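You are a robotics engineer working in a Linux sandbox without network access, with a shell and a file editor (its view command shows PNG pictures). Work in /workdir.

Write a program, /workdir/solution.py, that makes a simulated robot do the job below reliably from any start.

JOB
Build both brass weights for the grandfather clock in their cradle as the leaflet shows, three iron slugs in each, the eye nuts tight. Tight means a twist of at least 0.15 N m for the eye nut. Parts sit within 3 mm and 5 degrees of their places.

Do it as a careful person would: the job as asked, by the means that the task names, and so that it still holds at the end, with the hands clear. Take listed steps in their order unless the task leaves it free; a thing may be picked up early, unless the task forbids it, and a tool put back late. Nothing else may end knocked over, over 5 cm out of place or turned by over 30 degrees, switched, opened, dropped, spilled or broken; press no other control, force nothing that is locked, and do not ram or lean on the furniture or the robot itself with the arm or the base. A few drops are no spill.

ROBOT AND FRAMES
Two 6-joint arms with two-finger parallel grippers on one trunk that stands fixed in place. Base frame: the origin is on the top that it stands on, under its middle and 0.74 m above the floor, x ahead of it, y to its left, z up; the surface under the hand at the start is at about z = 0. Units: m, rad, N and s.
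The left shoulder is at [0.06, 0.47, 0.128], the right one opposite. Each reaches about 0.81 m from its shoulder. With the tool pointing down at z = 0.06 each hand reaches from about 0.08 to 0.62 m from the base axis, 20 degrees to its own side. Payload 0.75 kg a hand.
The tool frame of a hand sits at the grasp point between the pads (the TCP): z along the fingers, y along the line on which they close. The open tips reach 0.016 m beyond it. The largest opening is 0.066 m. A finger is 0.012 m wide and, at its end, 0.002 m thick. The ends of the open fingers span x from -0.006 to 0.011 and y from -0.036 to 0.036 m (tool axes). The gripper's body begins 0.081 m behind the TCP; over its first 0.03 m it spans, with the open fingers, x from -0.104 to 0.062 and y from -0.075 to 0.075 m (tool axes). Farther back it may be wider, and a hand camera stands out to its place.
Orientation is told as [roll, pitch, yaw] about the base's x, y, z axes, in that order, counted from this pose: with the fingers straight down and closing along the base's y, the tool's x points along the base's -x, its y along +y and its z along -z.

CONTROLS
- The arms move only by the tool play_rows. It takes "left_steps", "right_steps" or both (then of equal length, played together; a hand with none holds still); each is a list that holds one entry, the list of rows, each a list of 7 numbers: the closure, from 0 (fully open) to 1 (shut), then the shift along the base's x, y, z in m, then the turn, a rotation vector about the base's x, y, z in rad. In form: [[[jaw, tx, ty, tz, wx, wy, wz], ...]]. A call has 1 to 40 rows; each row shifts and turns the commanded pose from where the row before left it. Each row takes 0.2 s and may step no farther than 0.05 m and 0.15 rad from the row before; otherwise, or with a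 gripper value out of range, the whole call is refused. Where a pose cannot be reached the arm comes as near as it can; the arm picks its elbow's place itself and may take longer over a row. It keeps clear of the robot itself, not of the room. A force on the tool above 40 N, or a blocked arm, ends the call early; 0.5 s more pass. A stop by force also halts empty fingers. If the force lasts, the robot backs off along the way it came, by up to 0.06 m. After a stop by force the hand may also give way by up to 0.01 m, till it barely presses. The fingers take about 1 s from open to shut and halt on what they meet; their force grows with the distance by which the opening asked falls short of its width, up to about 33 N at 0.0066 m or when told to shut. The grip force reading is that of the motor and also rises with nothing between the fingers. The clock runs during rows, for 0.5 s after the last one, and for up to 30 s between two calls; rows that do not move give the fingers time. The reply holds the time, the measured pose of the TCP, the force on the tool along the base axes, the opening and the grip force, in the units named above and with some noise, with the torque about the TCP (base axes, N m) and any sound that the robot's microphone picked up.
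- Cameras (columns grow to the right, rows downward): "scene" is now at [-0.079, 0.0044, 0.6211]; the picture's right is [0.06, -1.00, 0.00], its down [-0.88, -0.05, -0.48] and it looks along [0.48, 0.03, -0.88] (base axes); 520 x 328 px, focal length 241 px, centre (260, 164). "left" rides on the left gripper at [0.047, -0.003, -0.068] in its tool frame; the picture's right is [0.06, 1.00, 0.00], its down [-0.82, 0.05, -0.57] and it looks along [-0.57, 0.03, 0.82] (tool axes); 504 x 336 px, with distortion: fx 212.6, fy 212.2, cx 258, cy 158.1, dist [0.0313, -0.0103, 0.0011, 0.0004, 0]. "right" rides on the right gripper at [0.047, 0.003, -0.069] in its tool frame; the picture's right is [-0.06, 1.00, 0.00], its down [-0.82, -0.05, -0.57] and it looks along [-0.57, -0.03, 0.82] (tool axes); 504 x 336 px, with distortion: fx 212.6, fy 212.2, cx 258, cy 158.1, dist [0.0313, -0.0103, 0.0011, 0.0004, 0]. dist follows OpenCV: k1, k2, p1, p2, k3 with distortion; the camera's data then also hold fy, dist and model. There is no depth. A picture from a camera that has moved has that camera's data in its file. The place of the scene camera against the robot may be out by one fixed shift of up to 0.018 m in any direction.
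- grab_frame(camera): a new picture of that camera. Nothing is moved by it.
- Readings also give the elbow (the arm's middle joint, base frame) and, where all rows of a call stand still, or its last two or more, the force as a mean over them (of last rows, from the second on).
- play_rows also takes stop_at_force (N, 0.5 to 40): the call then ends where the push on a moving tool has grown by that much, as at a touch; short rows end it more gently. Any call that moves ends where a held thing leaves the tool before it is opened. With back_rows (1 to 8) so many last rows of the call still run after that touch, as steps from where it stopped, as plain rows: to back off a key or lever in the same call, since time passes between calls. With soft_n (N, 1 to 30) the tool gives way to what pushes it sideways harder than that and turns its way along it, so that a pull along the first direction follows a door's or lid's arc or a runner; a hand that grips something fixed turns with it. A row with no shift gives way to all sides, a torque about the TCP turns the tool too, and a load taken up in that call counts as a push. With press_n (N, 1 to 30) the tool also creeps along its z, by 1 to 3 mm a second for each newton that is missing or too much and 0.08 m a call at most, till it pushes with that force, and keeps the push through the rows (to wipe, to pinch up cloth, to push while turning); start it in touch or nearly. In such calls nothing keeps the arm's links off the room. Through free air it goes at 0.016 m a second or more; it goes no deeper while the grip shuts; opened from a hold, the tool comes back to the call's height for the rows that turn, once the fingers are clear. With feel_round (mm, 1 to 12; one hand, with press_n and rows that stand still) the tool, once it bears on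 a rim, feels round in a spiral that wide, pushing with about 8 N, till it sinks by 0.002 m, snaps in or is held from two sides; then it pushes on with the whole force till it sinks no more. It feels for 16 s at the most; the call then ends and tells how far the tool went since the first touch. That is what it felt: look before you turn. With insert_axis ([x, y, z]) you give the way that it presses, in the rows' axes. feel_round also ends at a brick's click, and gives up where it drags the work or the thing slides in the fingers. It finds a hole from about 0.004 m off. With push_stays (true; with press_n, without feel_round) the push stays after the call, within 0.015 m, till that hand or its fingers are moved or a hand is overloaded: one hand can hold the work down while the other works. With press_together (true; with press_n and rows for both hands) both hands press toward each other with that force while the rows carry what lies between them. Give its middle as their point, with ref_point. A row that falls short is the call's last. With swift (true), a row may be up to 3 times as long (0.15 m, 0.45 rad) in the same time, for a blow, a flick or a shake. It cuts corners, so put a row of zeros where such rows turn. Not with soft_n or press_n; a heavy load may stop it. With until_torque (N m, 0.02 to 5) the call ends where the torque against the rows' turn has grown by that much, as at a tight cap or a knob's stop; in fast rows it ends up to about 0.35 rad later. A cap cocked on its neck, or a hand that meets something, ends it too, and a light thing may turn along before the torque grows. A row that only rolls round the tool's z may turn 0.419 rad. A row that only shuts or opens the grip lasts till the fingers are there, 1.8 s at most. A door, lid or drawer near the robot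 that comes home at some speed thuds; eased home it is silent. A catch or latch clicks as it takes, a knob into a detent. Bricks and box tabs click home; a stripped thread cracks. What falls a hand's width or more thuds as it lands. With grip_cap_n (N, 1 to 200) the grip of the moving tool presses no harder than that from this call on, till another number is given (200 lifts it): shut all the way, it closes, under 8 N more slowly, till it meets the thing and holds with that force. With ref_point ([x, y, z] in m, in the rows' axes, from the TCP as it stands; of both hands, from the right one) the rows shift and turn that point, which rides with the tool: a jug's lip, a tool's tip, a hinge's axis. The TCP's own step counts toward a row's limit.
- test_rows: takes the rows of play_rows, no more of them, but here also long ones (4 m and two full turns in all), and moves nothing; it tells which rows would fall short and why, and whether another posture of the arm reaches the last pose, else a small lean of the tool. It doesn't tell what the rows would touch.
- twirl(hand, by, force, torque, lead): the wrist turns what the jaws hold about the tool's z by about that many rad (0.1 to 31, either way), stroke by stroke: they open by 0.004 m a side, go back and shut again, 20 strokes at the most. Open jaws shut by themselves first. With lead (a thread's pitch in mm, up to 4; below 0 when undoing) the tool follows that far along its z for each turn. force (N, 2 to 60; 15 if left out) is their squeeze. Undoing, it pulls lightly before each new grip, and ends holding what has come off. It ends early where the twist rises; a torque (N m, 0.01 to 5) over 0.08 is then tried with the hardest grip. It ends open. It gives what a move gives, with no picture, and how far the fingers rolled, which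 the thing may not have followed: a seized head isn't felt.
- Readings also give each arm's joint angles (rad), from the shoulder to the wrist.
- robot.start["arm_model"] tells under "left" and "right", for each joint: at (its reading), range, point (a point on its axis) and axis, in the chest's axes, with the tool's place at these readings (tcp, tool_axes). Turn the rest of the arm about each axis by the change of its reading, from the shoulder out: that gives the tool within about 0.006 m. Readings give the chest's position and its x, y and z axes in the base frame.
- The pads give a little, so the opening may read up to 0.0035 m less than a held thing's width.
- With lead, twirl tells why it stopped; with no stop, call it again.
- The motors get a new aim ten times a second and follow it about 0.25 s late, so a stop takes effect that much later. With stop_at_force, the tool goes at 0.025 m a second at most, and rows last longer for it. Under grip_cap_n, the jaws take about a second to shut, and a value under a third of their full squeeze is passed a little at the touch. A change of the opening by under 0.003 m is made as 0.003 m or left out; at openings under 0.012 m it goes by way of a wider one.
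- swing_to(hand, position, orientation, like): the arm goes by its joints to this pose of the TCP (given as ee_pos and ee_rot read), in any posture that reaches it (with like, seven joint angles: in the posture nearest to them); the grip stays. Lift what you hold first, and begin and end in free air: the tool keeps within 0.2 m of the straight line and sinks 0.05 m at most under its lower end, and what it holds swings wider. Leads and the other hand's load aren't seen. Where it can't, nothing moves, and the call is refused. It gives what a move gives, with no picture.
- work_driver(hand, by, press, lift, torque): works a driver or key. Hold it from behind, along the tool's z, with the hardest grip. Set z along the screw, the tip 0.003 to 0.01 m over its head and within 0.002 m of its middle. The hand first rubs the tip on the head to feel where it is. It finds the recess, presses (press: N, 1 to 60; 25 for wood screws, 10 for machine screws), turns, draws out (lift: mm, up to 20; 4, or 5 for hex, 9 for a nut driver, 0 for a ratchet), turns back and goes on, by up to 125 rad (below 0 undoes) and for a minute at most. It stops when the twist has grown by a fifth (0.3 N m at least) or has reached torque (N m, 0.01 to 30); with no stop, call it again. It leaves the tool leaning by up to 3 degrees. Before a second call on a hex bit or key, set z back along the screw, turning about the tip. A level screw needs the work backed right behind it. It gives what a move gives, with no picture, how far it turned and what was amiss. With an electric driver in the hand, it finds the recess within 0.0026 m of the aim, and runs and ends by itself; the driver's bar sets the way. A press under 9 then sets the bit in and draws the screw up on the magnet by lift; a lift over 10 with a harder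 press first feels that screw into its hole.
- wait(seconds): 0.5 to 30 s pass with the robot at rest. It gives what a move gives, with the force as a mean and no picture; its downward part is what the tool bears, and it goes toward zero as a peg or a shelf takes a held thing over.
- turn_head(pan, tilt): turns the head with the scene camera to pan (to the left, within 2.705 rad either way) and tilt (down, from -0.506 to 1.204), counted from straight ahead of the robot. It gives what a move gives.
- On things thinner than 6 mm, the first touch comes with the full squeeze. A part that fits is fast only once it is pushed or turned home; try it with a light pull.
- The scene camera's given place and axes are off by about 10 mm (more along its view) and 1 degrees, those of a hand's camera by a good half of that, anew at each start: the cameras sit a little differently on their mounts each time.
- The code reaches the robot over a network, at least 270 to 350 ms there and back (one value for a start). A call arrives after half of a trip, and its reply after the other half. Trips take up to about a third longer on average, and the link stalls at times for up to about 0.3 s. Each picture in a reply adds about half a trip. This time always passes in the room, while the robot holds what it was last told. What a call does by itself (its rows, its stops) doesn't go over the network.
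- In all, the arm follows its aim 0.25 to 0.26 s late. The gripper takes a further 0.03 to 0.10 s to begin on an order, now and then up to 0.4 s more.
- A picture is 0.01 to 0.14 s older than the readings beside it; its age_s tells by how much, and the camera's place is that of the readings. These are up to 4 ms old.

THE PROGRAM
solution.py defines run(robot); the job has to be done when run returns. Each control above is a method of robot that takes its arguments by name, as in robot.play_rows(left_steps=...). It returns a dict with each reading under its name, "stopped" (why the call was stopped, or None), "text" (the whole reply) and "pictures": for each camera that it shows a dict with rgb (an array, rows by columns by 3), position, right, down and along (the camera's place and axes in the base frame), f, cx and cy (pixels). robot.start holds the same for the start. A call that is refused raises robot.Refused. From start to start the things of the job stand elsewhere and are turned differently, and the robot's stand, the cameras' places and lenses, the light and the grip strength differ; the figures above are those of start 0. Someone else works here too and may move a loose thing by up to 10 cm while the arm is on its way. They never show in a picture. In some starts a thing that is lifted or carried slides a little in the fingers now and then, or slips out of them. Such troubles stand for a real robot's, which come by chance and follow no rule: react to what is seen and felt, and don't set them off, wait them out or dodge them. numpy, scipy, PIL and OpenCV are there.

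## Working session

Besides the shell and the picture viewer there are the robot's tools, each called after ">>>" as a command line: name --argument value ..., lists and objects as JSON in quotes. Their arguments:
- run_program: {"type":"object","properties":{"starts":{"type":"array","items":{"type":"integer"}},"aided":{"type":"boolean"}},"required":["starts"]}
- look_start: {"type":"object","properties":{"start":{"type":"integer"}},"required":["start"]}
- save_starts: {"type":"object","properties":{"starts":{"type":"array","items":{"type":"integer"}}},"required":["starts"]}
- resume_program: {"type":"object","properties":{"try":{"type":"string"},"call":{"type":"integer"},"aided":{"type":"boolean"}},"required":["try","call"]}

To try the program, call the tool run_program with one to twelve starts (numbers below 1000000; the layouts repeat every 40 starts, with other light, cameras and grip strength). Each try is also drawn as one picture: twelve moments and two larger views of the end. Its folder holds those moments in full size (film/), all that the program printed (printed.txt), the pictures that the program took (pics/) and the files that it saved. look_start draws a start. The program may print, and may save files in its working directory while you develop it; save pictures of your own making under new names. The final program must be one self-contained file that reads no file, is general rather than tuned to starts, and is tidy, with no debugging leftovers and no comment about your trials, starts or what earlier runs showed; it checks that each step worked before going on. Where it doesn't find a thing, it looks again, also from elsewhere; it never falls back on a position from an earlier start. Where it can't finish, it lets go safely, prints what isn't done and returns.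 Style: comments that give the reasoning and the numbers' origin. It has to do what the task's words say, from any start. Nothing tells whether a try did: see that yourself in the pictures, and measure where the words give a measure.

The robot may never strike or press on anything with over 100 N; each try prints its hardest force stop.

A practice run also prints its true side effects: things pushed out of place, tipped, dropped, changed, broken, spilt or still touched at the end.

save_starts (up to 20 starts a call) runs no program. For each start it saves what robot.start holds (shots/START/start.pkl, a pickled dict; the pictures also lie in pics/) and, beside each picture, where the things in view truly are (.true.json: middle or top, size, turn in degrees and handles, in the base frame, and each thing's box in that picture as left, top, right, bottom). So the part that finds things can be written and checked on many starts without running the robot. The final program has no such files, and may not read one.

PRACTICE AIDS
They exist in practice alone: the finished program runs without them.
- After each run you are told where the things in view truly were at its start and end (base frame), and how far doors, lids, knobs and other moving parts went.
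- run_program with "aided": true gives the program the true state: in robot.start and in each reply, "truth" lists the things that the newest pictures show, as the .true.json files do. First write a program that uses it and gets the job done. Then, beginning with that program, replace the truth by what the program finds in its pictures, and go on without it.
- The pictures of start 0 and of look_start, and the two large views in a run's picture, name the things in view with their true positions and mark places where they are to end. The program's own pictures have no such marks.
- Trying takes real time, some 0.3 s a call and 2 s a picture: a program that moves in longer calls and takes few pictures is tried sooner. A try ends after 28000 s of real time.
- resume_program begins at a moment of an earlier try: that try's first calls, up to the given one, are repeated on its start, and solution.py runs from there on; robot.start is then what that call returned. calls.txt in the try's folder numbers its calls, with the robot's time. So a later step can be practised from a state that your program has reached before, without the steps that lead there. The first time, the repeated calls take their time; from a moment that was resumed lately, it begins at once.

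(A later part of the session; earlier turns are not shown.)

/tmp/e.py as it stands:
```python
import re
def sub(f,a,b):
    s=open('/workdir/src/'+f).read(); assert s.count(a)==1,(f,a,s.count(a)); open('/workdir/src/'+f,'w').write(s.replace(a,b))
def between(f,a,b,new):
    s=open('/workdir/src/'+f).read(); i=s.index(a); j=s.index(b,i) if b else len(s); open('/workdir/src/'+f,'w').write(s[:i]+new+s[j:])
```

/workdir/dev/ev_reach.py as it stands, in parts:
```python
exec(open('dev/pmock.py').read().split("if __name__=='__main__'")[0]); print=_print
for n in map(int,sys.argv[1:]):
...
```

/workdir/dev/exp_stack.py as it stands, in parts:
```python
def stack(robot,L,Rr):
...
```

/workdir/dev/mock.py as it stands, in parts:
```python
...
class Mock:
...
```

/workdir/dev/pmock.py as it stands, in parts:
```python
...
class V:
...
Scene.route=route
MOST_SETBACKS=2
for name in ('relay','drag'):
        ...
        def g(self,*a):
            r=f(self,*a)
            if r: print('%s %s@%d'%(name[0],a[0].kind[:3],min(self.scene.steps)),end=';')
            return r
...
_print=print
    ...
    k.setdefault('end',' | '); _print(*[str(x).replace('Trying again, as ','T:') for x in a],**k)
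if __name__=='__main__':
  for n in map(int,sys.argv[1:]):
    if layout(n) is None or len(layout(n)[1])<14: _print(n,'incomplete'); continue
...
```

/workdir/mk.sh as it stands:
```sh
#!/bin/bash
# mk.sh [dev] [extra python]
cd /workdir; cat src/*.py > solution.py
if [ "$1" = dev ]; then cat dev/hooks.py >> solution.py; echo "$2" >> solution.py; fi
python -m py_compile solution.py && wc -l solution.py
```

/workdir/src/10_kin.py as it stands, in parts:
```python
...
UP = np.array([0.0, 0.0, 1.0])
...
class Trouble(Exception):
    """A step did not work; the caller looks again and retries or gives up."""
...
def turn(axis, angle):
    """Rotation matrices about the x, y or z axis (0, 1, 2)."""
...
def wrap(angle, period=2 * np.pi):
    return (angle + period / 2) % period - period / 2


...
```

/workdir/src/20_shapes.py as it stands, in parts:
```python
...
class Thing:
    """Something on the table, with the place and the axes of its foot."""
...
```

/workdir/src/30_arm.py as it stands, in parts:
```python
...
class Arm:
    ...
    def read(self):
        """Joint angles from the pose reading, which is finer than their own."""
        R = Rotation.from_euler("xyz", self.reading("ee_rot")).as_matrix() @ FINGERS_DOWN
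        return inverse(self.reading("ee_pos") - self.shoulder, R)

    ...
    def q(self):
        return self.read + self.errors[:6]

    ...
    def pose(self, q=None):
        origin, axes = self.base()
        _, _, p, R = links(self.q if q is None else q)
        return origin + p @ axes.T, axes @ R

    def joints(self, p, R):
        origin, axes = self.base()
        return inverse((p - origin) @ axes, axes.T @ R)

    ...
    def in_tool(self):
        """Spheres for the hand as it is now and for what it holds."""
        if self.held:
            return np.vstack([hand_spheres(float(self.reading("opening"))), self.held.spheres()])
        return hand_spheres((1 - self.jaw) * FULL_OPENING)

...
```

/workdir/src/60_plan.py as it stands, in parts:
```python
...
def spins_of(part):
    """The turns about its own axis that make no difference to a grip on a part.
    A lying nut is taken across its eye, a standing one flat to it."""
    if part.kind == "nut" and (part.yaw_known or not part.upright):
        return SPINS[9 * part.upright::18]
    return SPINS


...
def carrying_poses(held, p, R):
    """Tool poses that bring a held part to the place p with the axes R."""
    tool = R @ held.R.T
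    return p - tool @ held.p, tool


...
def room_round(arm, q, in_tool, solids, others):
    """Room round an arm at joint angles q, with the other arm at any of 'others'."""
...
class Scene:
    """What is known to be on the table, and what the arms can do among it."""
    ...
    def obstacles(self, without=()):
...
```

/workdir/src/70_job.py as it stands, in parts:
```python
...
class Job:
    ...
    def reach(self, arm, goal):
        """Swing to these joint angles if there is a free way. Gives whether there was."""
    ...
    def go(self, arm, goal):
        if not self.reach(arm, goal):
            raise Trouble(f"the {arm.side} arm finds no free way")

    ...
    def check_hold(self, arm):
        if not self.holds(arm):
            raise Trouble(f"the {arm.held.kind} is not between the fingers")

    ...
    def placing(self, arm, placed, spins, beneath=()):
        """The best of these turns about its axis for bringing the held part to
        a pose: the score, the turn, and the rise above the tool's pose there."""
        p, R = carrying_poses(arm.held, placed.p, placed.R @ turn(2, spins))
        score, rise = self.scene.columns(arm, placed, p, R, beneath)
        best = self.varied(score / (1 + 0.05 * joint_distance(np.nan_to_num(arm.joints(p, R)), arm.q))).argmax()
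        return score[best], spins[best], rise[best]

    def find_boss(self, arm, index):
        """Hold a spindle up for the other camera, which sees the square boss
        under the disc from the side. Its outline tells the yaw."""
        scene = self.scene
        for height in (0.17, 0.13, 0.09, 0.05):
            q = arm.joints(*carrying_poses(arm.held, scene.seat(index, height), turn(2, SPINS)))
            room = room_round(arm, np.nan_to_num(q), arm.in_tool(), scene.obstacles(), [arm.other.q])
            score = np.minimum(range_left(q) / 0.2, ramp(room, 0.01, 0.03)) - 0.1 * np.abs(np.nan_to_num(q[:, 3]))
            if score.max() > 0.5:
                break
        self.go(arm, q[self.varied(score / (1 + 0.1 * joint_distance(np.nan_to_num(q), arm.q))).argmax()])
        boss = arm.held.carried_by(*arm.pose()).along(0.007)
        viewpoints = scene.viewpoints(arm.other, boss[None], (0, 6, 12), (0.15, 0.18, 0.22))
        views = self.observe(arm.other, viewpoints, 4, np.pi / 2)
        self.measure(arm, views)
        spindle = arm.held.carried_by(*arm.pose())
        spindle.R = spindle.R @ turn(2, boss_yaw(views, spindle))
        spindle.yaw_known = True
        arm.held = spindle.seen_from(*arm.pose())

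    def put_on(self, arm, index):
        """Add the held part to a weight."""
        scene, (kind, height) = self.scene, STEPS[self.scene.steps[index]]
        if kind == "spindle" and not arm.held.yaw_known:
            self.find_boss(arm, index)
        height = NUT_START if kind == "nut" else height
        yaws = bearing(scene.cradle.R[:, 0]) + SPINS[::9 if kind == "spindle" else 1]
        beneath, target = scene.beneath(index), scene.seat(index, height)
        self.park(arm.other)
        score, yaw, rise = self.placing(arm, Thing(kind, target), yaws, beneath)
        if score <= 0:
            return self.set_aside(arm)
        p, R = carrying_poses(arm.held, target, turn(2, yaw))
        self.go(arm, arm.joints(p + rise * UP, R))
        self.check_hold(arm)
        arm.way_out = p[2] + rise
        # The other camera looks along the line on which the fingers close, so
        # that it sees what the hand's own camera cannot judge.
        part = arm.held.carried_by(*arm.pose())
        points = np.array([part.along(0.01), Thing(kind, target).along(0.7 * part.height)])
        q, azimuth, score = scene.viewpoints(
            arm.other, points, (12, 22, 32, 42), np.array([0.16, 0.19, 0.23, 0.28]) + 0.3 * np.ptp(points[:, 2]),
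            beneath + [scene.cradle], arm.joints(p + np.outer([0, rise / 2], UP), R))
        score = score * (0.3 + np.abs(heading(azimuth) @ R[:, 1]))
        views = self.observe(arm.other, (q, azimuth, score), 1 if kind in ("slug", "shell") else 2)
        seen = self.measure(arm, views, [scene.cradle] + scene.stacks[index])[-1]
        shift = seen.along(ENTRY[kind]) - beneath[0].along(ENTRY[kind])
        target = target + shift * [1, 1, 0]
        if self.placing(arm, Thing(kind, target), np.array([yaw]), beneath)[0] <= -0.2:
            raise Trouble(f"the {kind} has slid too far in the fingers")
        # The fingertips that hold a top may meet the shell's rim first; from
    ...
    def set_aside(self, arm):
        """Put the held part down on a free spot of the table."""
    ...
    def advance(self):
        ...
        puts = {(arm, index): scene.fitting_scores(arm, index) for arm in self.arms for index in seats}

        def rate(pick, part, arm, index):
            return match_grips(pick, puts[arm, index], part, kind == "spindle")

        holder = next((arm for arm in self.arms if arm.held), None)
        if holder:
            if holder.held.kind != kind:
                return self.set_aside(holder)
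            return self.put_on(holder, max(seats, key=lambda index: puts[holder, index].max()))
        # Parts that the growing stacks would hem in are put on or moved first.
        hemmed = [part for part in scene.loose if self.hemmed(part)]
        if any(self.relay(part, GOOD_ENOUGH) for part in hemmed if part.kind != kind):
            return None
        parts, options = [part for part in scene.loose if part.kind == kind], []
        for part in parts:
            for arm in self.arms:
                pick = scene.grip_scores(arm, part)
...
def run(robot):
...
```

```bash
cd /workdir && export OMP_NUM_THREADS=1 && cat > /tmp/d19.py <<'E'
import sys; sys.argv=['x']
s=open('dev/pmock.py').read(); exec(s[:s.index("if __name__=='__main__':\n  for")])
_r2=Scene.route
def route(s,a,g):
    w=_r2(s,a,g)
    if w is None:
        import inspect
        _print('\nNOWAY',a.side,[f.function for f in inspect.stack()[1:6]],'held',a.held and a.held.kind,'q',a.q.round(2),'goal',g.round(2))
        ends,axes=a.pose(np.array([a.q,g])); _print(ends.round(3), room_round(a,np.array([a.q,g]),a.in_tool(),s.obstacles(),[a.other.q]).round(3), 'lean',a.held and np.degrees(np.arccos((axes@a.held.R[:,2])[:,2])).round(), 'other',a.other.q.round(2), 'tool z',axes[:,:,2].round(2))
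    return w
Scene.route=route
for rep in range(3):
  for n in (19,3):
    m=Mock(n); run(m); _print()
E
python /tmp/d19.py 2>&1 | cut -c1-260 | head -50
```

```text
/tmp/d19.py:9: RuntimeWarning: invalid value encountered in arccos
  ends,axes=a.pose(np.array([a.q,g])); _print(ends.round(3), room_round(a,np.array([a.q,g]),a.in_tool(),s.obstacles(),[a.other.q]).round(3), 'lean',a.held and np.degrees(np.arccos((axes@a.held.R[:,2])[:,2])).round(), 'other',a.other.q.round(2), 'tool z',axes[:
d nut@0;r nut@0;
NOWAY left ['reach', 'go', 'put_on', 'advance', 'build'] held spindle q [-0.93  0.46  1.06 -0.5   0.83 -2.48] goal [-1.22  0.55  1.08  0.74  0.9   2.12]
[[ 0.379 -0.075  0.26 ]
 [ 0.376 -0.078  0.213]] [0.047 0.041] lean [ 0. nan] other [ 0.  -0.7  1.9  0.   1.8  0. ] tool z [[ 0.14 -0.78 -0.62]
 [ 0.7  -0.37 -0.62]]
T:the left arm finds no free way. | 
NOWAY left ['reach', 'go', 'put_on', 'advance', 'build'] held spindle q [-0.93  0.46  1.06 -0.5   0.83 -2.48] goal [-1.22  0.55  1.08  0.74  0.9   2.12]
[[ 0.379 -0.075  0.26 ]
 [ 0.376 -0.078  0.213]] [0.047 0.041] lean [ 0. nan] other [ 0.  -0.7  1.9  0.   1.8  0. ] tool z [[ 0.14 -0.78 -0.62]
 [ 0.7  -0.37 -0.62]]
T:the left arm finds no free way. | 
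NOWAY left ['reach', 'go', 'put_on', 'advance', 'build'] held spindle q [-0.93  0.46  1.06 -0.5   0.83 -2.48] goal [-1.22  0.55  1.08  0.74  0.9   2.12]
[[ 0.379 -0.075  0.26 ]
 [ 0.376 -0.078  0.213]] [0.047 0.041] lean [ 0. nan] other [ 0.  -0.7  1.9  0.   1.8  0. ] tool z [[ 0.14 -0.78 -0.62]
 [ 0.7  -0.37 -0.62]]
T:the left arm finds no free way. | Giving up, as the left arm finds no free way. |  -> [0, 1]
tilt 0;r nut@6;
NOWAY left ['reach', 'go', 'put_on', 'advance', 'build'] held nut q [-1.53  0.89  0.91  0.5   0.72 -0.76] goal [-1.74  0.11  1.69  1.02  1.6   1.29]
[[ 0.15  -0.21   0.06 ]
 [ 0.169  0.09   0.251]] [0.028 0.028] lean [103.   0.] other [ 0.  -0.7  1.9  0.   1.8 -0. ] tool z [[ 0.34 -0.59 -0.73]
 [ 0.87  0.   -0.5 ]]
T:the left arm finds no free way. | tilt 0; -> [7, 7]
d nut@0;r nut@0;tilt 0;tilt 6; -> [7, 7]
tilt 0;r nut@6;tilt 0; -> [7, 7]
d nut@0;r nut@0;tilt 0;tilt 6; -> [7, 7]
tilt 0;r nut@6;tilt 0; -> [7, 7]
```

```bash
cd /workdir && export OMP_NUM_THREADS=1 && python - <<'E'
exec(open('/tmp/e.py').read())
sub('70_job.py','''    def find_boss(self, arm, index):''','''    def carry(self, arm, placed, spins, beneath=()):
        """Bring the held part above a pose, by the best turn about its axis to
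        which there is a way. Gives that turn, or None."""
        for _ in range(min(len(spins), 3)):
            score, spin, rise = self.placing(arm, placed, spins, beneath)
            p, R = carrying_poses(arm.held, placed.p, placed.R @ turn(2, spin))
            if score > 0 and self.reach(arm, arm.joints(p + rise * UP, R)):
                self.check_hold(arm)
                arm.way_out = p[2] + rise
                return spin
            spins = spins[np.abs(wrap(spins - spin)) > 0.7]
        return None

    def find_boss(self, arm, index):''')
sub('70_job.py','''        score, yaw, rise = self.placing(arm, Thing(kind, target), yaws, beneath)
        if score <= 0:
            return self.set_aside(arm)
        p, R = carrying_poses(arm.held, target, turn(2, yaw))
        self.go(arm, arm.joints(p + rise * UP, R))
        self.check_hold(arm)
        arm.way_out = p[2] + rise
''','''        yaw = self.carry(arm, Thing(kind, target), yaws, beneath)
        if yaw is None:
            self.set_aside(arm)
            raise Trouble(f"the {kind} needs another grip")
        p, R = carrying_poses(arm.held, target, turn(2, yaw))
''')
sub('70_job.py',"arm.joints(p + np.outer([0, rise / 2], UP), R))","arm.joints(np.array([p, (p + arm.pose()[0]) / 2]), R))")
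sub('70_job.py','''        if score <= 0:
            raise Trouble(f"there is no room to put the {part.kind} down")
        _, spin, rise = self.placing(arm, placed, spins_of(placed))
        placed.R, placed.yaw_known = placed.R @ turn(2, spin), part.yaw_known
        p, R = carrying_poses(arm.held, placed.p, placed.R)
        self.go(arm, arm.joints(p + rise * UP, R))
        self.check_hold(arm)
        arm.way_out = p[2] + rise
''','''        if score <= 0 or (spin := self.carry(arm, placed, spins_of(placed))) is None:
            raise Trouble(f"there is no room to put the {part.kind} down")
        placed.R, placed.yaw_known = placed.R @ turn(2, spin), part.yaw_known
        p, R = carrying_poses(arm.held, placed.p, placed.R)
''')
sub('70_job.py','''                return self.set_aside(holder)
            return self.put_on''','''                return self.set_aside(holder)
            return self.put_on''')
E
grep -n "def wrap" -A4 src/10_kin.py; ./mk.sh; sed -i 's/^MOST_SETBACKS=2/MOST_SETBACKS=4/' dev/pmock.py; (timeout 550 python dev/pmock.py $(seq 0 2 39) > /tmp/pm0.txt 2>&1 & timeout 550 python dev/pmock.py $(seq 1 2 39) > /tmp/pm1.txt 2>&1; wait); cat /tmp/pm0.txt /tmp/pm1.txt | sed 's/[dr] [a-z]*@[0-9];//g; s/ clock//; s/noway 0//' | cut -c1-200 | head -50
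```

```text
63:def wrap(angle, period=2 * np.pi):
64-    return (angle + period / 2) % period - period / 2
65-
66-
67-def unit(v):
2031 solution.py
L 0 tilt 0;tilt 0; -> [7, 7]  1011 cpu 10  worst 0.0073
L 2 tilt 0;tilt 0; -> [7, 7]  1022 cpu 10  worst 0.013
L 4 tilt 8;tilt 0; -> [7, 7]  970 cpu 9  worst 0.0118
L 6 tilt 0;tilt 6; -> [7, 7]  956 cpu 8  worst 0.0086
L 8 T:the spindle needs another grip. | tilt 0;tilt 6; -> [7, 7]  1105 cpu 18  worst 0.0107
L 10 tilt 0;tilt 6; -> [7, 7]  977 cpu 11  worst 0.009
L 12 tilt 0;tilt 0; -> [7, 7]  1027 cpu 13  worst 0.0162
L 14 T:the spindle needs another grip. | tilt 0;tilt 6; -> [7, 7]  980 cpu 10  worst 0.0108
L 16 tilt 4;tilt 0; -> [7, 7]  1003 cpu 11  worst 0.0147
18 incomplete
L 20 tilt 0;tilt 0; -> [7, 7]  986 cpu 12  worst 0.0137
L 22 tilt 8;tilt 0; -> [7, 7]  983 cpu 10  worst 0.0195
L 24 tilt 0;tilt 0; -> [7, 7]  997 cpu 9  worst 0.0137
L 26 tilt 4;tilt 0; -> [7, 7]  955 cpu 11  worst 0.0182
L 28 tilt 0;tilt 6; -> [7, 7]  1078 cpu 14  worst 0.0102
L 30 tilt 0;tilt 0; -> [7, 7]  980 cpu 12  worst 0.0182
L 32 tilt 0;tilt 6; -> [7, 7]  1053 cpu 12  worst 0.0133
L 34 T:the spindle needs another grip. | tilt 0;tilt 2; -> [7, 7]  1040 cpu 12  worst 0.0167
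L 36 tilt 0;tilt 2; -> [7, 7]  1079 cpu 16  worst 0.0159
L 38 tilt 0;tilt 6; -> [7, 7]  963 cpu 11  worst 0.0086
L 1 tilt 0;tilt 6; -> [7, 7]  997 cpu 9  worst 0.0083
L 3 tilt 0;tilt 0; -> [7, 7]  1022 cpu 16  worst 0.0176
L 5 tilt 0;tilt 2; -> [7, 7]  1052 cpu 10  worst 0.0109
L 7 tilt 0;tilt 2; -> [7, 7]  1064 cpu 11  worst 0.0167
L 9 tilt 0;tilt 0; -> [7, 7]  1122 cpu 15  worst 0.0079
L 11 tilt 0;tilt 0; -> [7, 7]  1080 cpu 13  worst 0.0098
/workdir/dev/pmock.py:25: RuntimeWarning: invalid value encountered in arccos
  arm,lo=j.screwing_pose(i,j.slack_nuts[i]); j.park(arm.other); p,R=arm.pose(lo); j.go(arm,lo-0.04/norm((p-arm.shoulder)[:2])*np.eye(6)[1]); _print('tilt %.0f'%np.degrees(np.arccos(-R[2,2])),end=';');
L 13 tilt nan;tilt 0; -> [7, 7]  1177 cpu 17  worst 0.013
L 15 tilt 0;tilt 6; -> [7, 7]  994 cpu 10  worst 0.0137
L 17 tilt 0;tilt 0; -> [7, 7]  1054 cpu 23  worst 0.0167
L 19 T:the spindle needs another grip. | tilt 0;tilt 6; -> [7, 7]  1049 cpu 19 noway 1 worst 0.0167
L 21 tilt 0;tilt 0; -> [7, 7]  973 cpu 11  worst 0.011
L 23 tilt 8;tilt 0; -> [7, 7]  933 cpu 10  worst 0.0072
L 25 tilt 0;tilt 6; -> [7, 7]  1052 cpu 13  worst 0.0151
L 27 tilt 0;tilt 6; -> [7, 7]  1046 cpu 12  worst 0.0121
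L 29 tilt 0;tilt 6; -> [7, 7]  967 cpu 10  worst 0.0096
L 31 tilt 0;tilt 0; -> [7, 7]  1043 cpu 12  worst 0.0202
L 33 tilt 0;tilt 6; -> [7, 7]  1017 cpu 11  worst 0.0167
L 35 tilt 4;tilt 0; -> [7, 7]  1065 cpu 14  worst 0.0147
L 37 tilt 4;tilt 0; -> [7, 7]  967 cpu 17  worst 0.0191
L 39 tilt 0;tilt 12; -> [7, 7]  1035 cpu 11  worst 0.0151
```

```bash
cd /workdir && ./mk.sh dev "MOST_SETBACKS = 7" && rm -rf bak/src_e && cp -r src bak/src_e
```

```text
2163 solution.py
```

>>> run_program --starts '[128,129,107,119,59,60,74,77]' --aided true

```text
start 128: the program ran to its end; ended at 1886 s after 981 calls; force stops 0; side effects: none; picture: runs/035_start128/film.png
truly, at the start (base frame, m): weight spindle middle [0.694, 0.171, 0.087], turned 23.0 degrees; iron slug middle [0.175, 0.327, 0.021], turned -16.0 degrees; iron slug middle [0.6, 0.389, 0.021], turned 79.0 degrees; iron slug middle [0.257, -0.143, 0.021], turned -43.0 degrees; brass shell middle [0.434, -0.168, 0.069], turned -117.0 degrees; brass top middle [0.267, -0.236, 0.008], turned -19.0 degrees; weight spindle middle [0.492, 0.421, 0.087], turned -61.0 degrees; iron slug middle [0.071, 0.113, 0.021], turned -10.0 degrees; iron slug middle [0.458, -0.042, 0.021], turned 9.0 degrees; iron slug middle [0.272, 0.028, 0.021], turned -51.0 degrees; brass shell middle [0.262, -0.346, 0.069], turned 59.0 degrees; brass top middle [0.384, -0.477, 0.008], turned -129.0 degrees; eye nut middle [0.523, -0.138, 0.006], turned 67.0 degrees; eye nut middle [0.168, -0.019, 0.006], turned -64.0 degrees; parts board middle [0.49, 0.26, 0.009], turned -90.0 degrees; leaflet middle [0.677, -0.099, 0.133], turned -90.0 degrees
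truly, at the end (base frame, m): weight spindle middle [0.38, -0.08, 0.097], turned 177.0 degrees; brass shell middle [0.38, 0.04, 0.098], turned 147.0 degrees; brass top middle [0.38, 0.04, 0.168], turned 113.0 degrees; weight spindle middle [0.38, 0.04, 0.097], turned 87.0 degrees; brass shell middle [0.38, -0.08, 0.098], turned -7.0 degrees; brass top middle [0.38, -0.08, 0.168], turned 58.0 degrees; eye nut middle [0.38, 0.04, 0.197], turned 60.0 degrees; eye nut middle [0.38, -0.08, 0.197], turned 38.0 degrees; parts board middle [0.49, 0.26, 0.009], turned -90.0 degrees
Trying again, as the spindle needs another grip.
Nut 1 took 0.31 N m.
Nut 2 took 0.40 N m.
Weight 1: done.
Weight 2: done.
clock 1886.3 calls 981 cpu 94

start 129: the program ran to its end; ended at 1992 s after 1018 calls; force stops 0; side effects: none; picture: runs/035_start129/film.png
truly, at the start (base frame, m): weight spindle middle [0.41, 0.334, 0.076], turned 97.0 degrees; iron slug middle [0.104, 0.253, 0.021], turned 92.0 degrees; iron slug middle [0.179, 0.271, 0.021], turned 100.0 degrees; iron slug middle [0.264, 0.128, 0.021], turned 111.0 degrees; brass shell middle [0.437, -0.189, 0.069], turned 83.0 degrees; brass top middle [0.378, -0.505, 0.008], turned 43.0 degrees; weight spindle middle [0.168, -0.021, 0.087], turned 175.0 degrees; iron slug middle [0.253, 0.374, 0.021], turned 156.0 degrees; iron slug middle [0.071, 0.108, 0.021], turned -20.0 degrees; iron slug middle [0.443, -0.028, 0.021], turned 41.0 degrees; brass shell middle [0.328, -0.251, 0.069], turned 85.0 degrees; brass top middle [0.25, -0.162, 0.008], turned 2.0 degrees; eye nut middle [0.233, -0.251, 0.006], turned -56.0 degrees; eye nut middle [0.14, -0.223, 0.006], turned 169.0 degrees; parts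 board middle [0.437, 0.18, 0.009], turned -60.0 degrees; leaflet middle [0.616, -0.142, 0.133], turned -92.0 degrees
truly, at the end (base frame, m): weight spindle middle [0.33, -0.01, 0.097], turned -94.0 degrees; brass shell middle [0.331, -0.13, 0.098], turned 79.0 degrees; brass top middle [0.331, -0.13, 0.168], turned 23.0 degrees; weight spindle middle [0.33, -0.13, 0.097], turned -3.0 degrees; brass shell middle [0.33, -0.01, 0.098], turned -44.0 degrees; brass top middle [0.33, -0.01, 0.168], turned 66.0 degrees; eye nut middle [0.33, -0.13, 0.197], turned -168.0 degrees; eye nut middle [0.33, -0.01, 0.197], turned 70.0 degrees
Trying again, as the spindle stuck 4 mm above its place.
Trying again, as the top stuck 8 mm above its place.
Trying again, as the top stuck 10 mm above its place.
Trying again, as the nut did not stay in its place.
Nut 2 took 0.37 N m.
Nut 1 took 0.41 N m.
Weight 1: done.
Weight 2: done.
clock 1991.5 calls 1018 cpu 138

start 107: the program ran to its end; ended at 1854 s after 961 calls; force stops 0; side effects: none; picture: runs/035_start107/film.png
truly, at the start (base frame, m): weight spindle middle [0.084, 0.296, 0.087], turned 59.0 degrees; iron slug middle [0.32, 0.188, 0.021], turned 62.0 degrees; iron slug middle [0.283, 0.389, 0.021], turned 153.0 degrees; iron slug middle [0.283, 0.033, 0.021], turned -68.0 degrees; brass shell middle [0.459, -0.004, 0.069], turned -51.0 degrees; brass top middle [0.17, -0.345, 0.008], turned -75.0 degrees; weight spindle middle [0.588, 0.291, 0.087], turned 179.0 degrees; iron slug middle [0.212, 0.229, 0.021], turned -138.0 degrees; iron slug middle [0.385, 0.293, 0.021], turned -107.0 degrees; iron slug middle [0.303, -0.08, 0.021], turned -18.0 degrees; brass shell middle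 [0.637, -0.406, 0.069], turned 40.0 degrees; brass top middle [0.466, -0.164, 0.008], turned 134.0 degrees; eye nut middle [0.463, -0.33, 0.006], turned -80.0 degrees; eye nut middle [0.301, -0.414, 0.006], turned -19.0 degrees; parts board middle [0.49, 0.26, 0.009], turned -90.0 degrees; leaflet middle [0.641, -0.025, 0.133], turned -90.0 degrees
truly, at the end (base frame, m): weight spindle middle [0.38, 0.04, 0.097], turned 177.0 degrees; brass shell middle [0.38, 0.04, 0.098], turned -108.0 degrees; brass top middle [0.38, -0.08, 0.168], turned 55.0 degrees; weight spindle middle [0.38, -0.08, 0.097], turned 177.0 degrees; brass shell middle [0.38, -0.079, 0.098], turned 86.0 degrees; brass top middle [0.38, 0.04, 0.168], turned 120.0 degrees; eye nut middle [0.38, 0.04, 0.197], turned 61.0 degrees; eye nut middle [0.38, -0.08, 0.197], turned 149.0 degrees; parts board middle [0.49, 0.26, 0.009], turned -90.0 degrees
Nut 1 took 0.50 N m.
Trying again, as a nut is not where it was.
Trying again, as a nut is not where it was.
Nut 2 took 0.38 N m.
Weight 1: done.
Weight 2: done.
clock 1854.3 calls 961 cpu 111

start 119: the program ran to its end; ended at 1944 s after 1002 calls; force stops 0; side effects: none; picture: runs/035_start119/film.png
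truly, at the start (base frame, m): weight spindle middle [0.231, 0.22, 0.087], turned 35.0 degrees; iron slug middle [0.071, 0.117, 0.021], turned -43.0 degrees; iron slug middle [0.373, 0.142, 0.021], turned -60.0 degrees; iron slug middle [0.226, 0.413, 0.021], turned -30.0 degrees; brass shell middle [0.178, -0.367, 0.069], turned -55.0 degrees; brass top middle [0.438, -0.354, 0.008], turned -81.0 degrees; weight spindle middle [0.518, 0.383, 0.087], turned -132.0 degrees; iron slug middle [0.598, 0.229, 0.021], turned 63.0 degrees; iron slug middle [0.258, -0.105, 0.021], turned 120.0 degrees; iron slug middle [0.244, 0.093, 0.021], turned -50.0 degrees; brass shell middle [0.46, -0.156, 0.069], turned 124.0 degrees; brass top middle [0.449, -0.453, 0.008], turned 20.0 degrees; eye nut middle [0.434, -0.248, 0.006], turned 165.0 degrees; eye nut middle [0.159, -0.156, 0.006], turned -29.0 degrees; parts board middle [0.49, 0.21, 0.009], turned -90.0 degrees; leaflet middle [0.65, -0.158, 0.133], turned -83.0 degrees
truly, at the end (base frame, m): weight spindle middle [0.38, -0.01, 0.097], turned -94.0 degrees; brass shell middle [0.38, -0.13, 0.098], turned 68.0 degrees; brass top middle [0.38, -0.01, 0.168], turned 42.0 degrees; weight spindle middle [0.38, -0.13, 0.097], turned 177.0 degrees; brass shell middle [0.38, -0.01, 0.098], turned 48.0 degrees; brass top middle [0.38, -0.13, 0.168], turned 63.0 degrees; eye nut middle [0.38, -0.13, 0.197], turned 164.0 degrees; eye nut middle [0.38, -0.01, 0.197], turned 44.0 degrees
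Trying again, as a slug is not where it was.
Trying again, as the top stuck 26 mm above its place.
Trying again, as the top stuck 27 mm above its place.
Nut 1 took 0.41 N m.
Trying again, as a nut is not where it was.
Nut 2 took 0.46 N m.
Weight 1: done.
Weight 2: done.
clock 1943.4 calls 1002 cpu 96

start 59: the program ran to its end; ended at 1774 s after 941 calls; force stops 0; side effects: none; picture: runs/035_start59/film.png
truly, at the start (base frame, m): weight spindle middle [0.211, 0.494, 0.076], turned -71.0 degrees; iron slug middle [0.19, 0.005, 0.021], turned -51.0 degrees; iron slug middle [0.32, 0.269, 0.021], turned -106.0 degrees; iron slug middle [0.258, 0.098, 0.021], turned -113.0 degrees; brass shell middle [0.153, -0.34, 0.069], turned -142.0 degrees; brass top middle [0.517, -0.145, 0.008], turned -53.0 degrees; weight spindle middle [0.591, 0.347, 0.087], turned 42.0 degrees; iron slug middle [0.4, 0.168, 0.021], turned 171.0 degrees; iron slug middle [0.238, 0.193, 0.021], turned -8.0 degrees; iron slug middle [0.377, 0.398, 0.021], turned -14.0 degrees; brass shell middle [0.578, -0.343, 0.069], turned 115.0 degrees; brass top middle [0.319, -0.259, 0.008], turned 91.0 degrees; eye nut middle [0.315, -0.101, 0.006], turned 159.0 degrees; eye nut middle [0.436, -0.473, 0.006], turned 133.0 degrees; parts board middle [0.49, 0.26, 0.009], turned -90.0 degrees
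truly, at the end (base frame, m): weight spindle middle [0.38, 0.04, 0.097], turned 177.0 degrees; brass shell middle [0.38, -0.08, 0.098], turned -73.0 degrees; brass top middle [0.38, 0.04, 0.168], turned -5.0 degrees; weight spindle middle [0.38, -0.08, 0.097], turned 87.0 degrees; brass shell middle [0.38, 0.04, 0.098], turned 51.0 degrees; brass top middle [0.38, -0.08, 0.168], turned -122.0 degrees; eye nut middle [0.38, 0.04, 0.197], turned 38.0 degrees; eye nut middle [0.38, -0.08, 0.197], turned 151.0 degrees
Trying again, as the spindle stuck 14 mm above its place.
Nut 1 took 0.57 N m.
Nut 2 took 0.37 N m.
Weight 1: done.
Weight 2: done.
clock 1773.6 calls 941 cpu 106

start 60: the program ran to its end; ended at 2495 s after 1101 calls; force stops 0; side effects: none; picture: runs/035_start60/film.png
truly, at the start (base frame, m): weight spindle middle [0.361, 0.24, 0.087], turned -148.0 degrees; iron slug middle [0.254, 0.439, 0.021], turned 153.0 degrees; iron slug middle [0.232, 0.085, 0.021], turned 132.0 degrees; iron slug middle [0.186, 0.252, 0.021], turned -60.0 degrees; brass shell middle [0.133, -0.203, 0.069], turned 68.0 degrees; brass top middle [0.225, -0.154, 0.008], turned -49.0 degrees; weight spindle middle [0.445, 0.091, 0.087], turned 105.0 degrees; iron slug middle [0.55, 0.411, 0.021], turned -93.0 degrees; iron slug middle [0.299, 0.536, 0.021], turned 158.0 degrees; iron slug middle [0.273, 0.226, 0.021], turned 67.0 degrees; brass shell middle [0.589, -0.293, 0.069], turned -109.0 degrees; brass top middle [0.336, -0.252, 0.008], turned 122.0 degrees; eye nut middle [0.148, 0.113, 0.006], turned -47.0 degrees; eye nut middle [0.263, -0.053, 0.006], turned -47.0 degrees; parts board middle [0.44, 0.31, 0.009], turned -90.0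 degrees
truly, at the end (base frame, m): brass shell middle [0.33, -0.03, 0.098], turned 150.0 degrees; brass top middle [0.33, 0.09, 0.168], turned -25.0 degrees; weight spindle middle [0.33, -0.03, 0.097], turned 86.0 degrees; brass shell middle [0.33, 0.09, 0.098], turned -166.0 degrees; brass top middle [0.33, -0.03, 0.168], turned -89.0 degrees; eye nut middle [0.33, -0.03, 0.197], turned 28.0 degrees; eye nut middle [0.33, 0.09, 0.197], turned 67.0 degrees; parts board middle [0.44, 0.31, 0.009], turned -90.0 degrees
Trying again, as nowhere to be seen: nut.
Trying again, as nowhere to be seen: nut.
Trying again, as the spindle is not between the fingers.
Nut 2 took 0.31 N m.
Nut 1 took 0.48 N m.
Weight 1: done.
Weight 2: done.
clock 2494.4 calls 1101 cpu 216

start 74: the program ran to its end; ended at 1826 s after 928 calls; force stops 0; side effects: none; picture: runs/035_start74/film.png
truly, at the start (base frame, m): weight spindle middle [0.164, 0.3, 0.087], turned 3.0 degrees; iron slug middle [0.222, 0.199, 0.021], turned 175.0 degrees; iron slug middle [0.447, 0.016, 0.021], turned -57.0 degrees; iron slug middle [0.229, 0.04, 0.021], turned 155.0 degrees; brass shell middle [0.462, -0.157, 0.069], turned -86.0 degrees; brass top middle [0.338, -0.522, 0.008], turned 0.0 degrees; weight spindle middle [0.384, 0.184, 0.087], turned -18.0 degrees; iron slug middle [0.298, 0.166, 0.021], turned 159.0 degrees; iron slug middle [0.299, -0.193, 0.021], turned -125.0 degrees; iron slug middle [0.557, 0.32, 0.021], turned 63.0 degrees; brass shell middle [0.552, -0.56, 0.069], turned -153.0 degrees; brass top middle [0.562, -0.415, 0.008], turned 146.0 degrees; eye nut middle [0.174, -0.246, 0.006], turned 14.0 degrees; eye nut middle [0.38, -0.311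, 0.006], turned 53.0 degrees; parts board middle [0.49, 0.16, 0.009], turned -90.0 degrees; leaflet middle [0.678, -0.04, 0.133], turned -92.0 degrees
truly, at the end (base frame, m): weight spindle middle [0.38, -0.06, 0.097], turned -94.0 degrees; brass shell middle [0.38, -0.06, 0.098], turned -169.0 degrees; brass top middle [0.38, -0.06, 0.168], turned -177.0 degrees; weight spindle middle [0.38, -0.18, 0.097], turned -94.0 degrees; brass shell middle [0.38, -0.181, 0.098], turned -111.0 degrees; brass top middle [0.38, -0.18, 0.168], turned 165.0 degrees; eye nut middle [0.38, -0.06, 0.197], turned 44.0 degrees; eye nut middle [0.38, -0.18, 0.197], turned 171.0 degrees
Trying again, as a slug is not where it was.
Nut 1 took 0.41 N m.
Nut 2 took 0.50 N m.
Weight 1: done.
Weight 2: done.
clock 1825.4 calls 928 cpu 108

start 77: the program ran to its end; ended at 1761 s after 895 calls; force stops 0; side effects: none; picture: runs/035_start77/film.png
truly, at the start (base frame, m): weight spindle middle [0.359, 0.483, 0.076], turned 26.0 degrees; iron slug middle [0.273, 0.222, 0.021], turned 158.0 degrees; iron slug middle [0.525, 0.163, 0.021], turned 91.0 degrees; iron slug middle [0.266, 0.373, 0.021], turned 3.0 degrees; brass shell middle [0.472, -0.076, 0.069], turned 31.0 degrees; brass top middle [0.313, -0.144, 0.008], turned -176.0 degrees; weight spindle middle [0.504, 0.017, 0.087], turned -26.0 degrees; iron slug middle [0.181, 0.234, 0.021], turned -56.0 degrees; iron slug middle [0.221, 0.464, 0.021], turned 169.0 degrees; iron slug middle [0.201, 0.087, 0.021], turned -83.0 degrees; brass shell middle [0.15, -0.119, 0.069], turned 72.0 degrees; brass top middle [0.218, -0.376, 0.008], turned -39.0 degrees; eye nut middle [0.337, -0.257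, 0.006], turned 155.0 degrees; eye nut middle [0.246, -0.102, 0.006], turned 91.0 degrees; parts board middle [0.438, 0.35, 0.009], turned -73.0 degrees; leaflet middle [0.671, 0.022, 0.133], turned -89.0 degrees
truly, at the end (base frame, m): brass shell middle [0.38, -0.03, 0.098], turned 9.0 degrees; brass top middle [0.38, 0.091, 0.168], turned 90.0 degrees; weight spindle middle [0.38, -0.03, 0.097], turned -4.0 degrees; brass shell middle [0.38, 0.091, 0.098], turned 104.0 degrees; brass top middle [0.38, -0.03, 0.168], turned 83.0 degrees; eye nut middle [0.38, -0.03, 0.197], turned 162.0 degrees; eye nut middle [0.38, 0.09, 0.197], turned 66.0 degrees; parts board middle [0.438, 0.35, 0.009], turned -73.0 degrees
Nut 1 took 0.52 N m.
Nut 2 took 0.55 N m.
Weight 1: done.
Weight 2: done.
clock 1761.2 calls 895 cpu 91
```

```bash
cd /workdir; for s in 129 119; do echo == $s; grep -n -B9 -A1 "TROUBLE the top stuck" runs/035_start$s/diag.txt | cut -c1-260; done
```

```text
== 129
137-574 1098 CHECKPOINT [6, 5]
138-574 1098 PICK right top[259.3, -160.0, 0.0] 
139-577 1108    locate top [259.7, -162.2, -0.1] sup 39 0.71 pics [106] err [9.7, -0.2, -0.6] tilt 0.0/0 yaw 2.3/2.0
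140-579 1113    locate top [258.0, -160.1, 1.5] sup 54 0.68 pics [107] err [8.0, 1.9, 1.0] tilt 0.0/0 yaw 2.3/2.0
141-584 1120    lower right give 1.10 left 0.4 err [-0.5, -0.2, 0.4] calls 4 17.1:-0.5,1.8/-1 4.9:-0.3,2.0/-1 2.7:-0.5,-0.1/-0 0.4:-0.5,-0.2/-0
142-586 1124 PUT_ON right 1
143-592 1140    measure top [337.1, -9.8, 211.6] share 0.65 pics [108, 109, 110] err [6.0, 2.0, 1.0] tilt 9.3/0 yaw 79.5/79.0
144-592 1140    in hand moved [-0.0, 0.7, -4.1] [-2.1  8.9  2. ] refs [[0.4, -0.1, 0.3], [0.2, 0.9, -0.6]]
145-607 1162    lower right give 2.66 left 8.4 err [-1.0, -1.2, 8.5] calls 13 30.5:-1.7,-0.4/2 27.1:-1.2,0.1/1 24.7:-1.0,1.1/1 24.7:-0.6,1.4/3 24.7:0.3,2.2/6 20.9:-0.5,-0.0/4 14.3:-1.3,-1.5/0 8.5:-0.4,0.9/4 8.4:-0.1,1.9/7 8.4:-0.2,1.3/11 8.4:-0.1,1.7/14 8.4:-0
146:607 1162 TROUBLE the top stuck 8 mm above its place
147-607 1162 RECOVER
148-609 1165 CHECKPOINT [6, 5]
149-609 1165 PUT_ON right 1
150-616 1181    measure top [338.8, -7.2, 212.9] share 0.67 pics [111, 112, 113] err [7.0, 2.5, -0.6] tilt 1.9/5 yaw 89.7/89.0
151-616 1181    in hand moved [-1.0, 0.3, 0.6] [-1.2 -1.   1. ] refs [[0.9, -0.0, 0.3], [0.8, 1.7, -0.5]]
152-633 1205    lower right give 2.64 left 9.6 err [-1.7, -0.7, 9.0] calls 13 29.1:0.9,-0.7/1 28.8:1.5,-0.3/4 27.4:0.3,0.2/5 25.6:0.3,-0.2/5 22.2:-0.0,-0.6/5 20.2:-0.9,-0.8/5 20.1:-0.4,0.4/7 13.9:-1.1,-0.3/4 9.4:-0.7,0.9/8 9.5:-0.3,2.3/13 9.7:-0.0,2.8/17 9.6:-
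153:633 1205 TROUBLE the top stuck 10 mm above its place
154-633 1205 RECOVER
== 119
152-595 1166 CHECKPOINT [6, 5]
153-595 1166 PICK right top[443.7, -355.8, 0.0] 
154-598 1177    locate top [444.4, -356.1, 0.6] sup 55 0.76 pics [111] err [6.4, -2.1, 0.1] tilt 0.0/0 yaw -16.9/-81.0
155-600 1182    locate top [444.1, -355.8, 1.6] sup 68 0.92 pics [112] err [6.1, -1.8, 1.1] tilt 0.0/0 yaw -16.9/-81.0
156-605 1189    lower right give 1.30 left -0.6 err [-1.8, 0.3, -0.6] calls 4 15.1:0.3,1.1/1 4.9:-0.4,0.5/1 1.0:-1.5,0.2/-0 -0.6:-1.8,0.3/-0
157-607 1193 PUT_ON right 1
158-613 1210    measure top [382.7, -16.5, 210.6] share 0.73 pics [113, 114, 115] err [2.6, -3.6, 1.0] tilt 10.0/1 yaw 149.9/86.0
159-613 1210    in hand moved [1.3, 0.7, -5.1] [-1.2 10.   0.9] refs [[0.2, 0.4, -0.0], [0.5, -0.5, -0.5]]
160-626 1230    lower right give 2.80 left 25.8 err [-2.7, -3.5, 17.3] calls 10 31.8:-0.9,-0.5/3 30.4:-2.0,0.3/4 26.8:-1.0,0.8/3 25.8:-0.8,1.8/5 25.8:-0.6,2.2/7 25.8:-0.5,2.1/10 25.8:-0.4,2.2/12 25.8:-0.4,1.9/15 25.8:-0.5,1.6/17
161:626 1230 TROUBLE the top stuck 26 mm above its place
162-626 1230 RECOVER
163-627 1232 CHECKPOINT [6, 5]
164-627 1232 PUT_ON right 1
165-634 1250    measure top [385.2, -14.4, 211.6] share 0.77 pics [116, 117, 118] err [1.1, -3.5, 1.0] tilt 1.0/10 yaw 140.5/77.0
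166-634 1250    in hand moved [-0.2, 0.5, -1.2] [-0.2 -1.   0.2] refs [[0.6, 0.0, 0.0], [0.6, -0.6, -0.1]]
167-642 1264    lower right give 2.74 left 26.8 err [-3.2, -3.4, 22.8] calls 7 27.1:0.8,0.8/-2 26.7:0.7,1.7/0 26.8:0.6,1.6/3 26.7:0.2,1.1/5 26.9:0.2,0.9/8 26.8:-0.0,0.7/10
168:642 1264 TROUBLE the top stuck 27 mm above its place
169-642 1264 RECOVER
```

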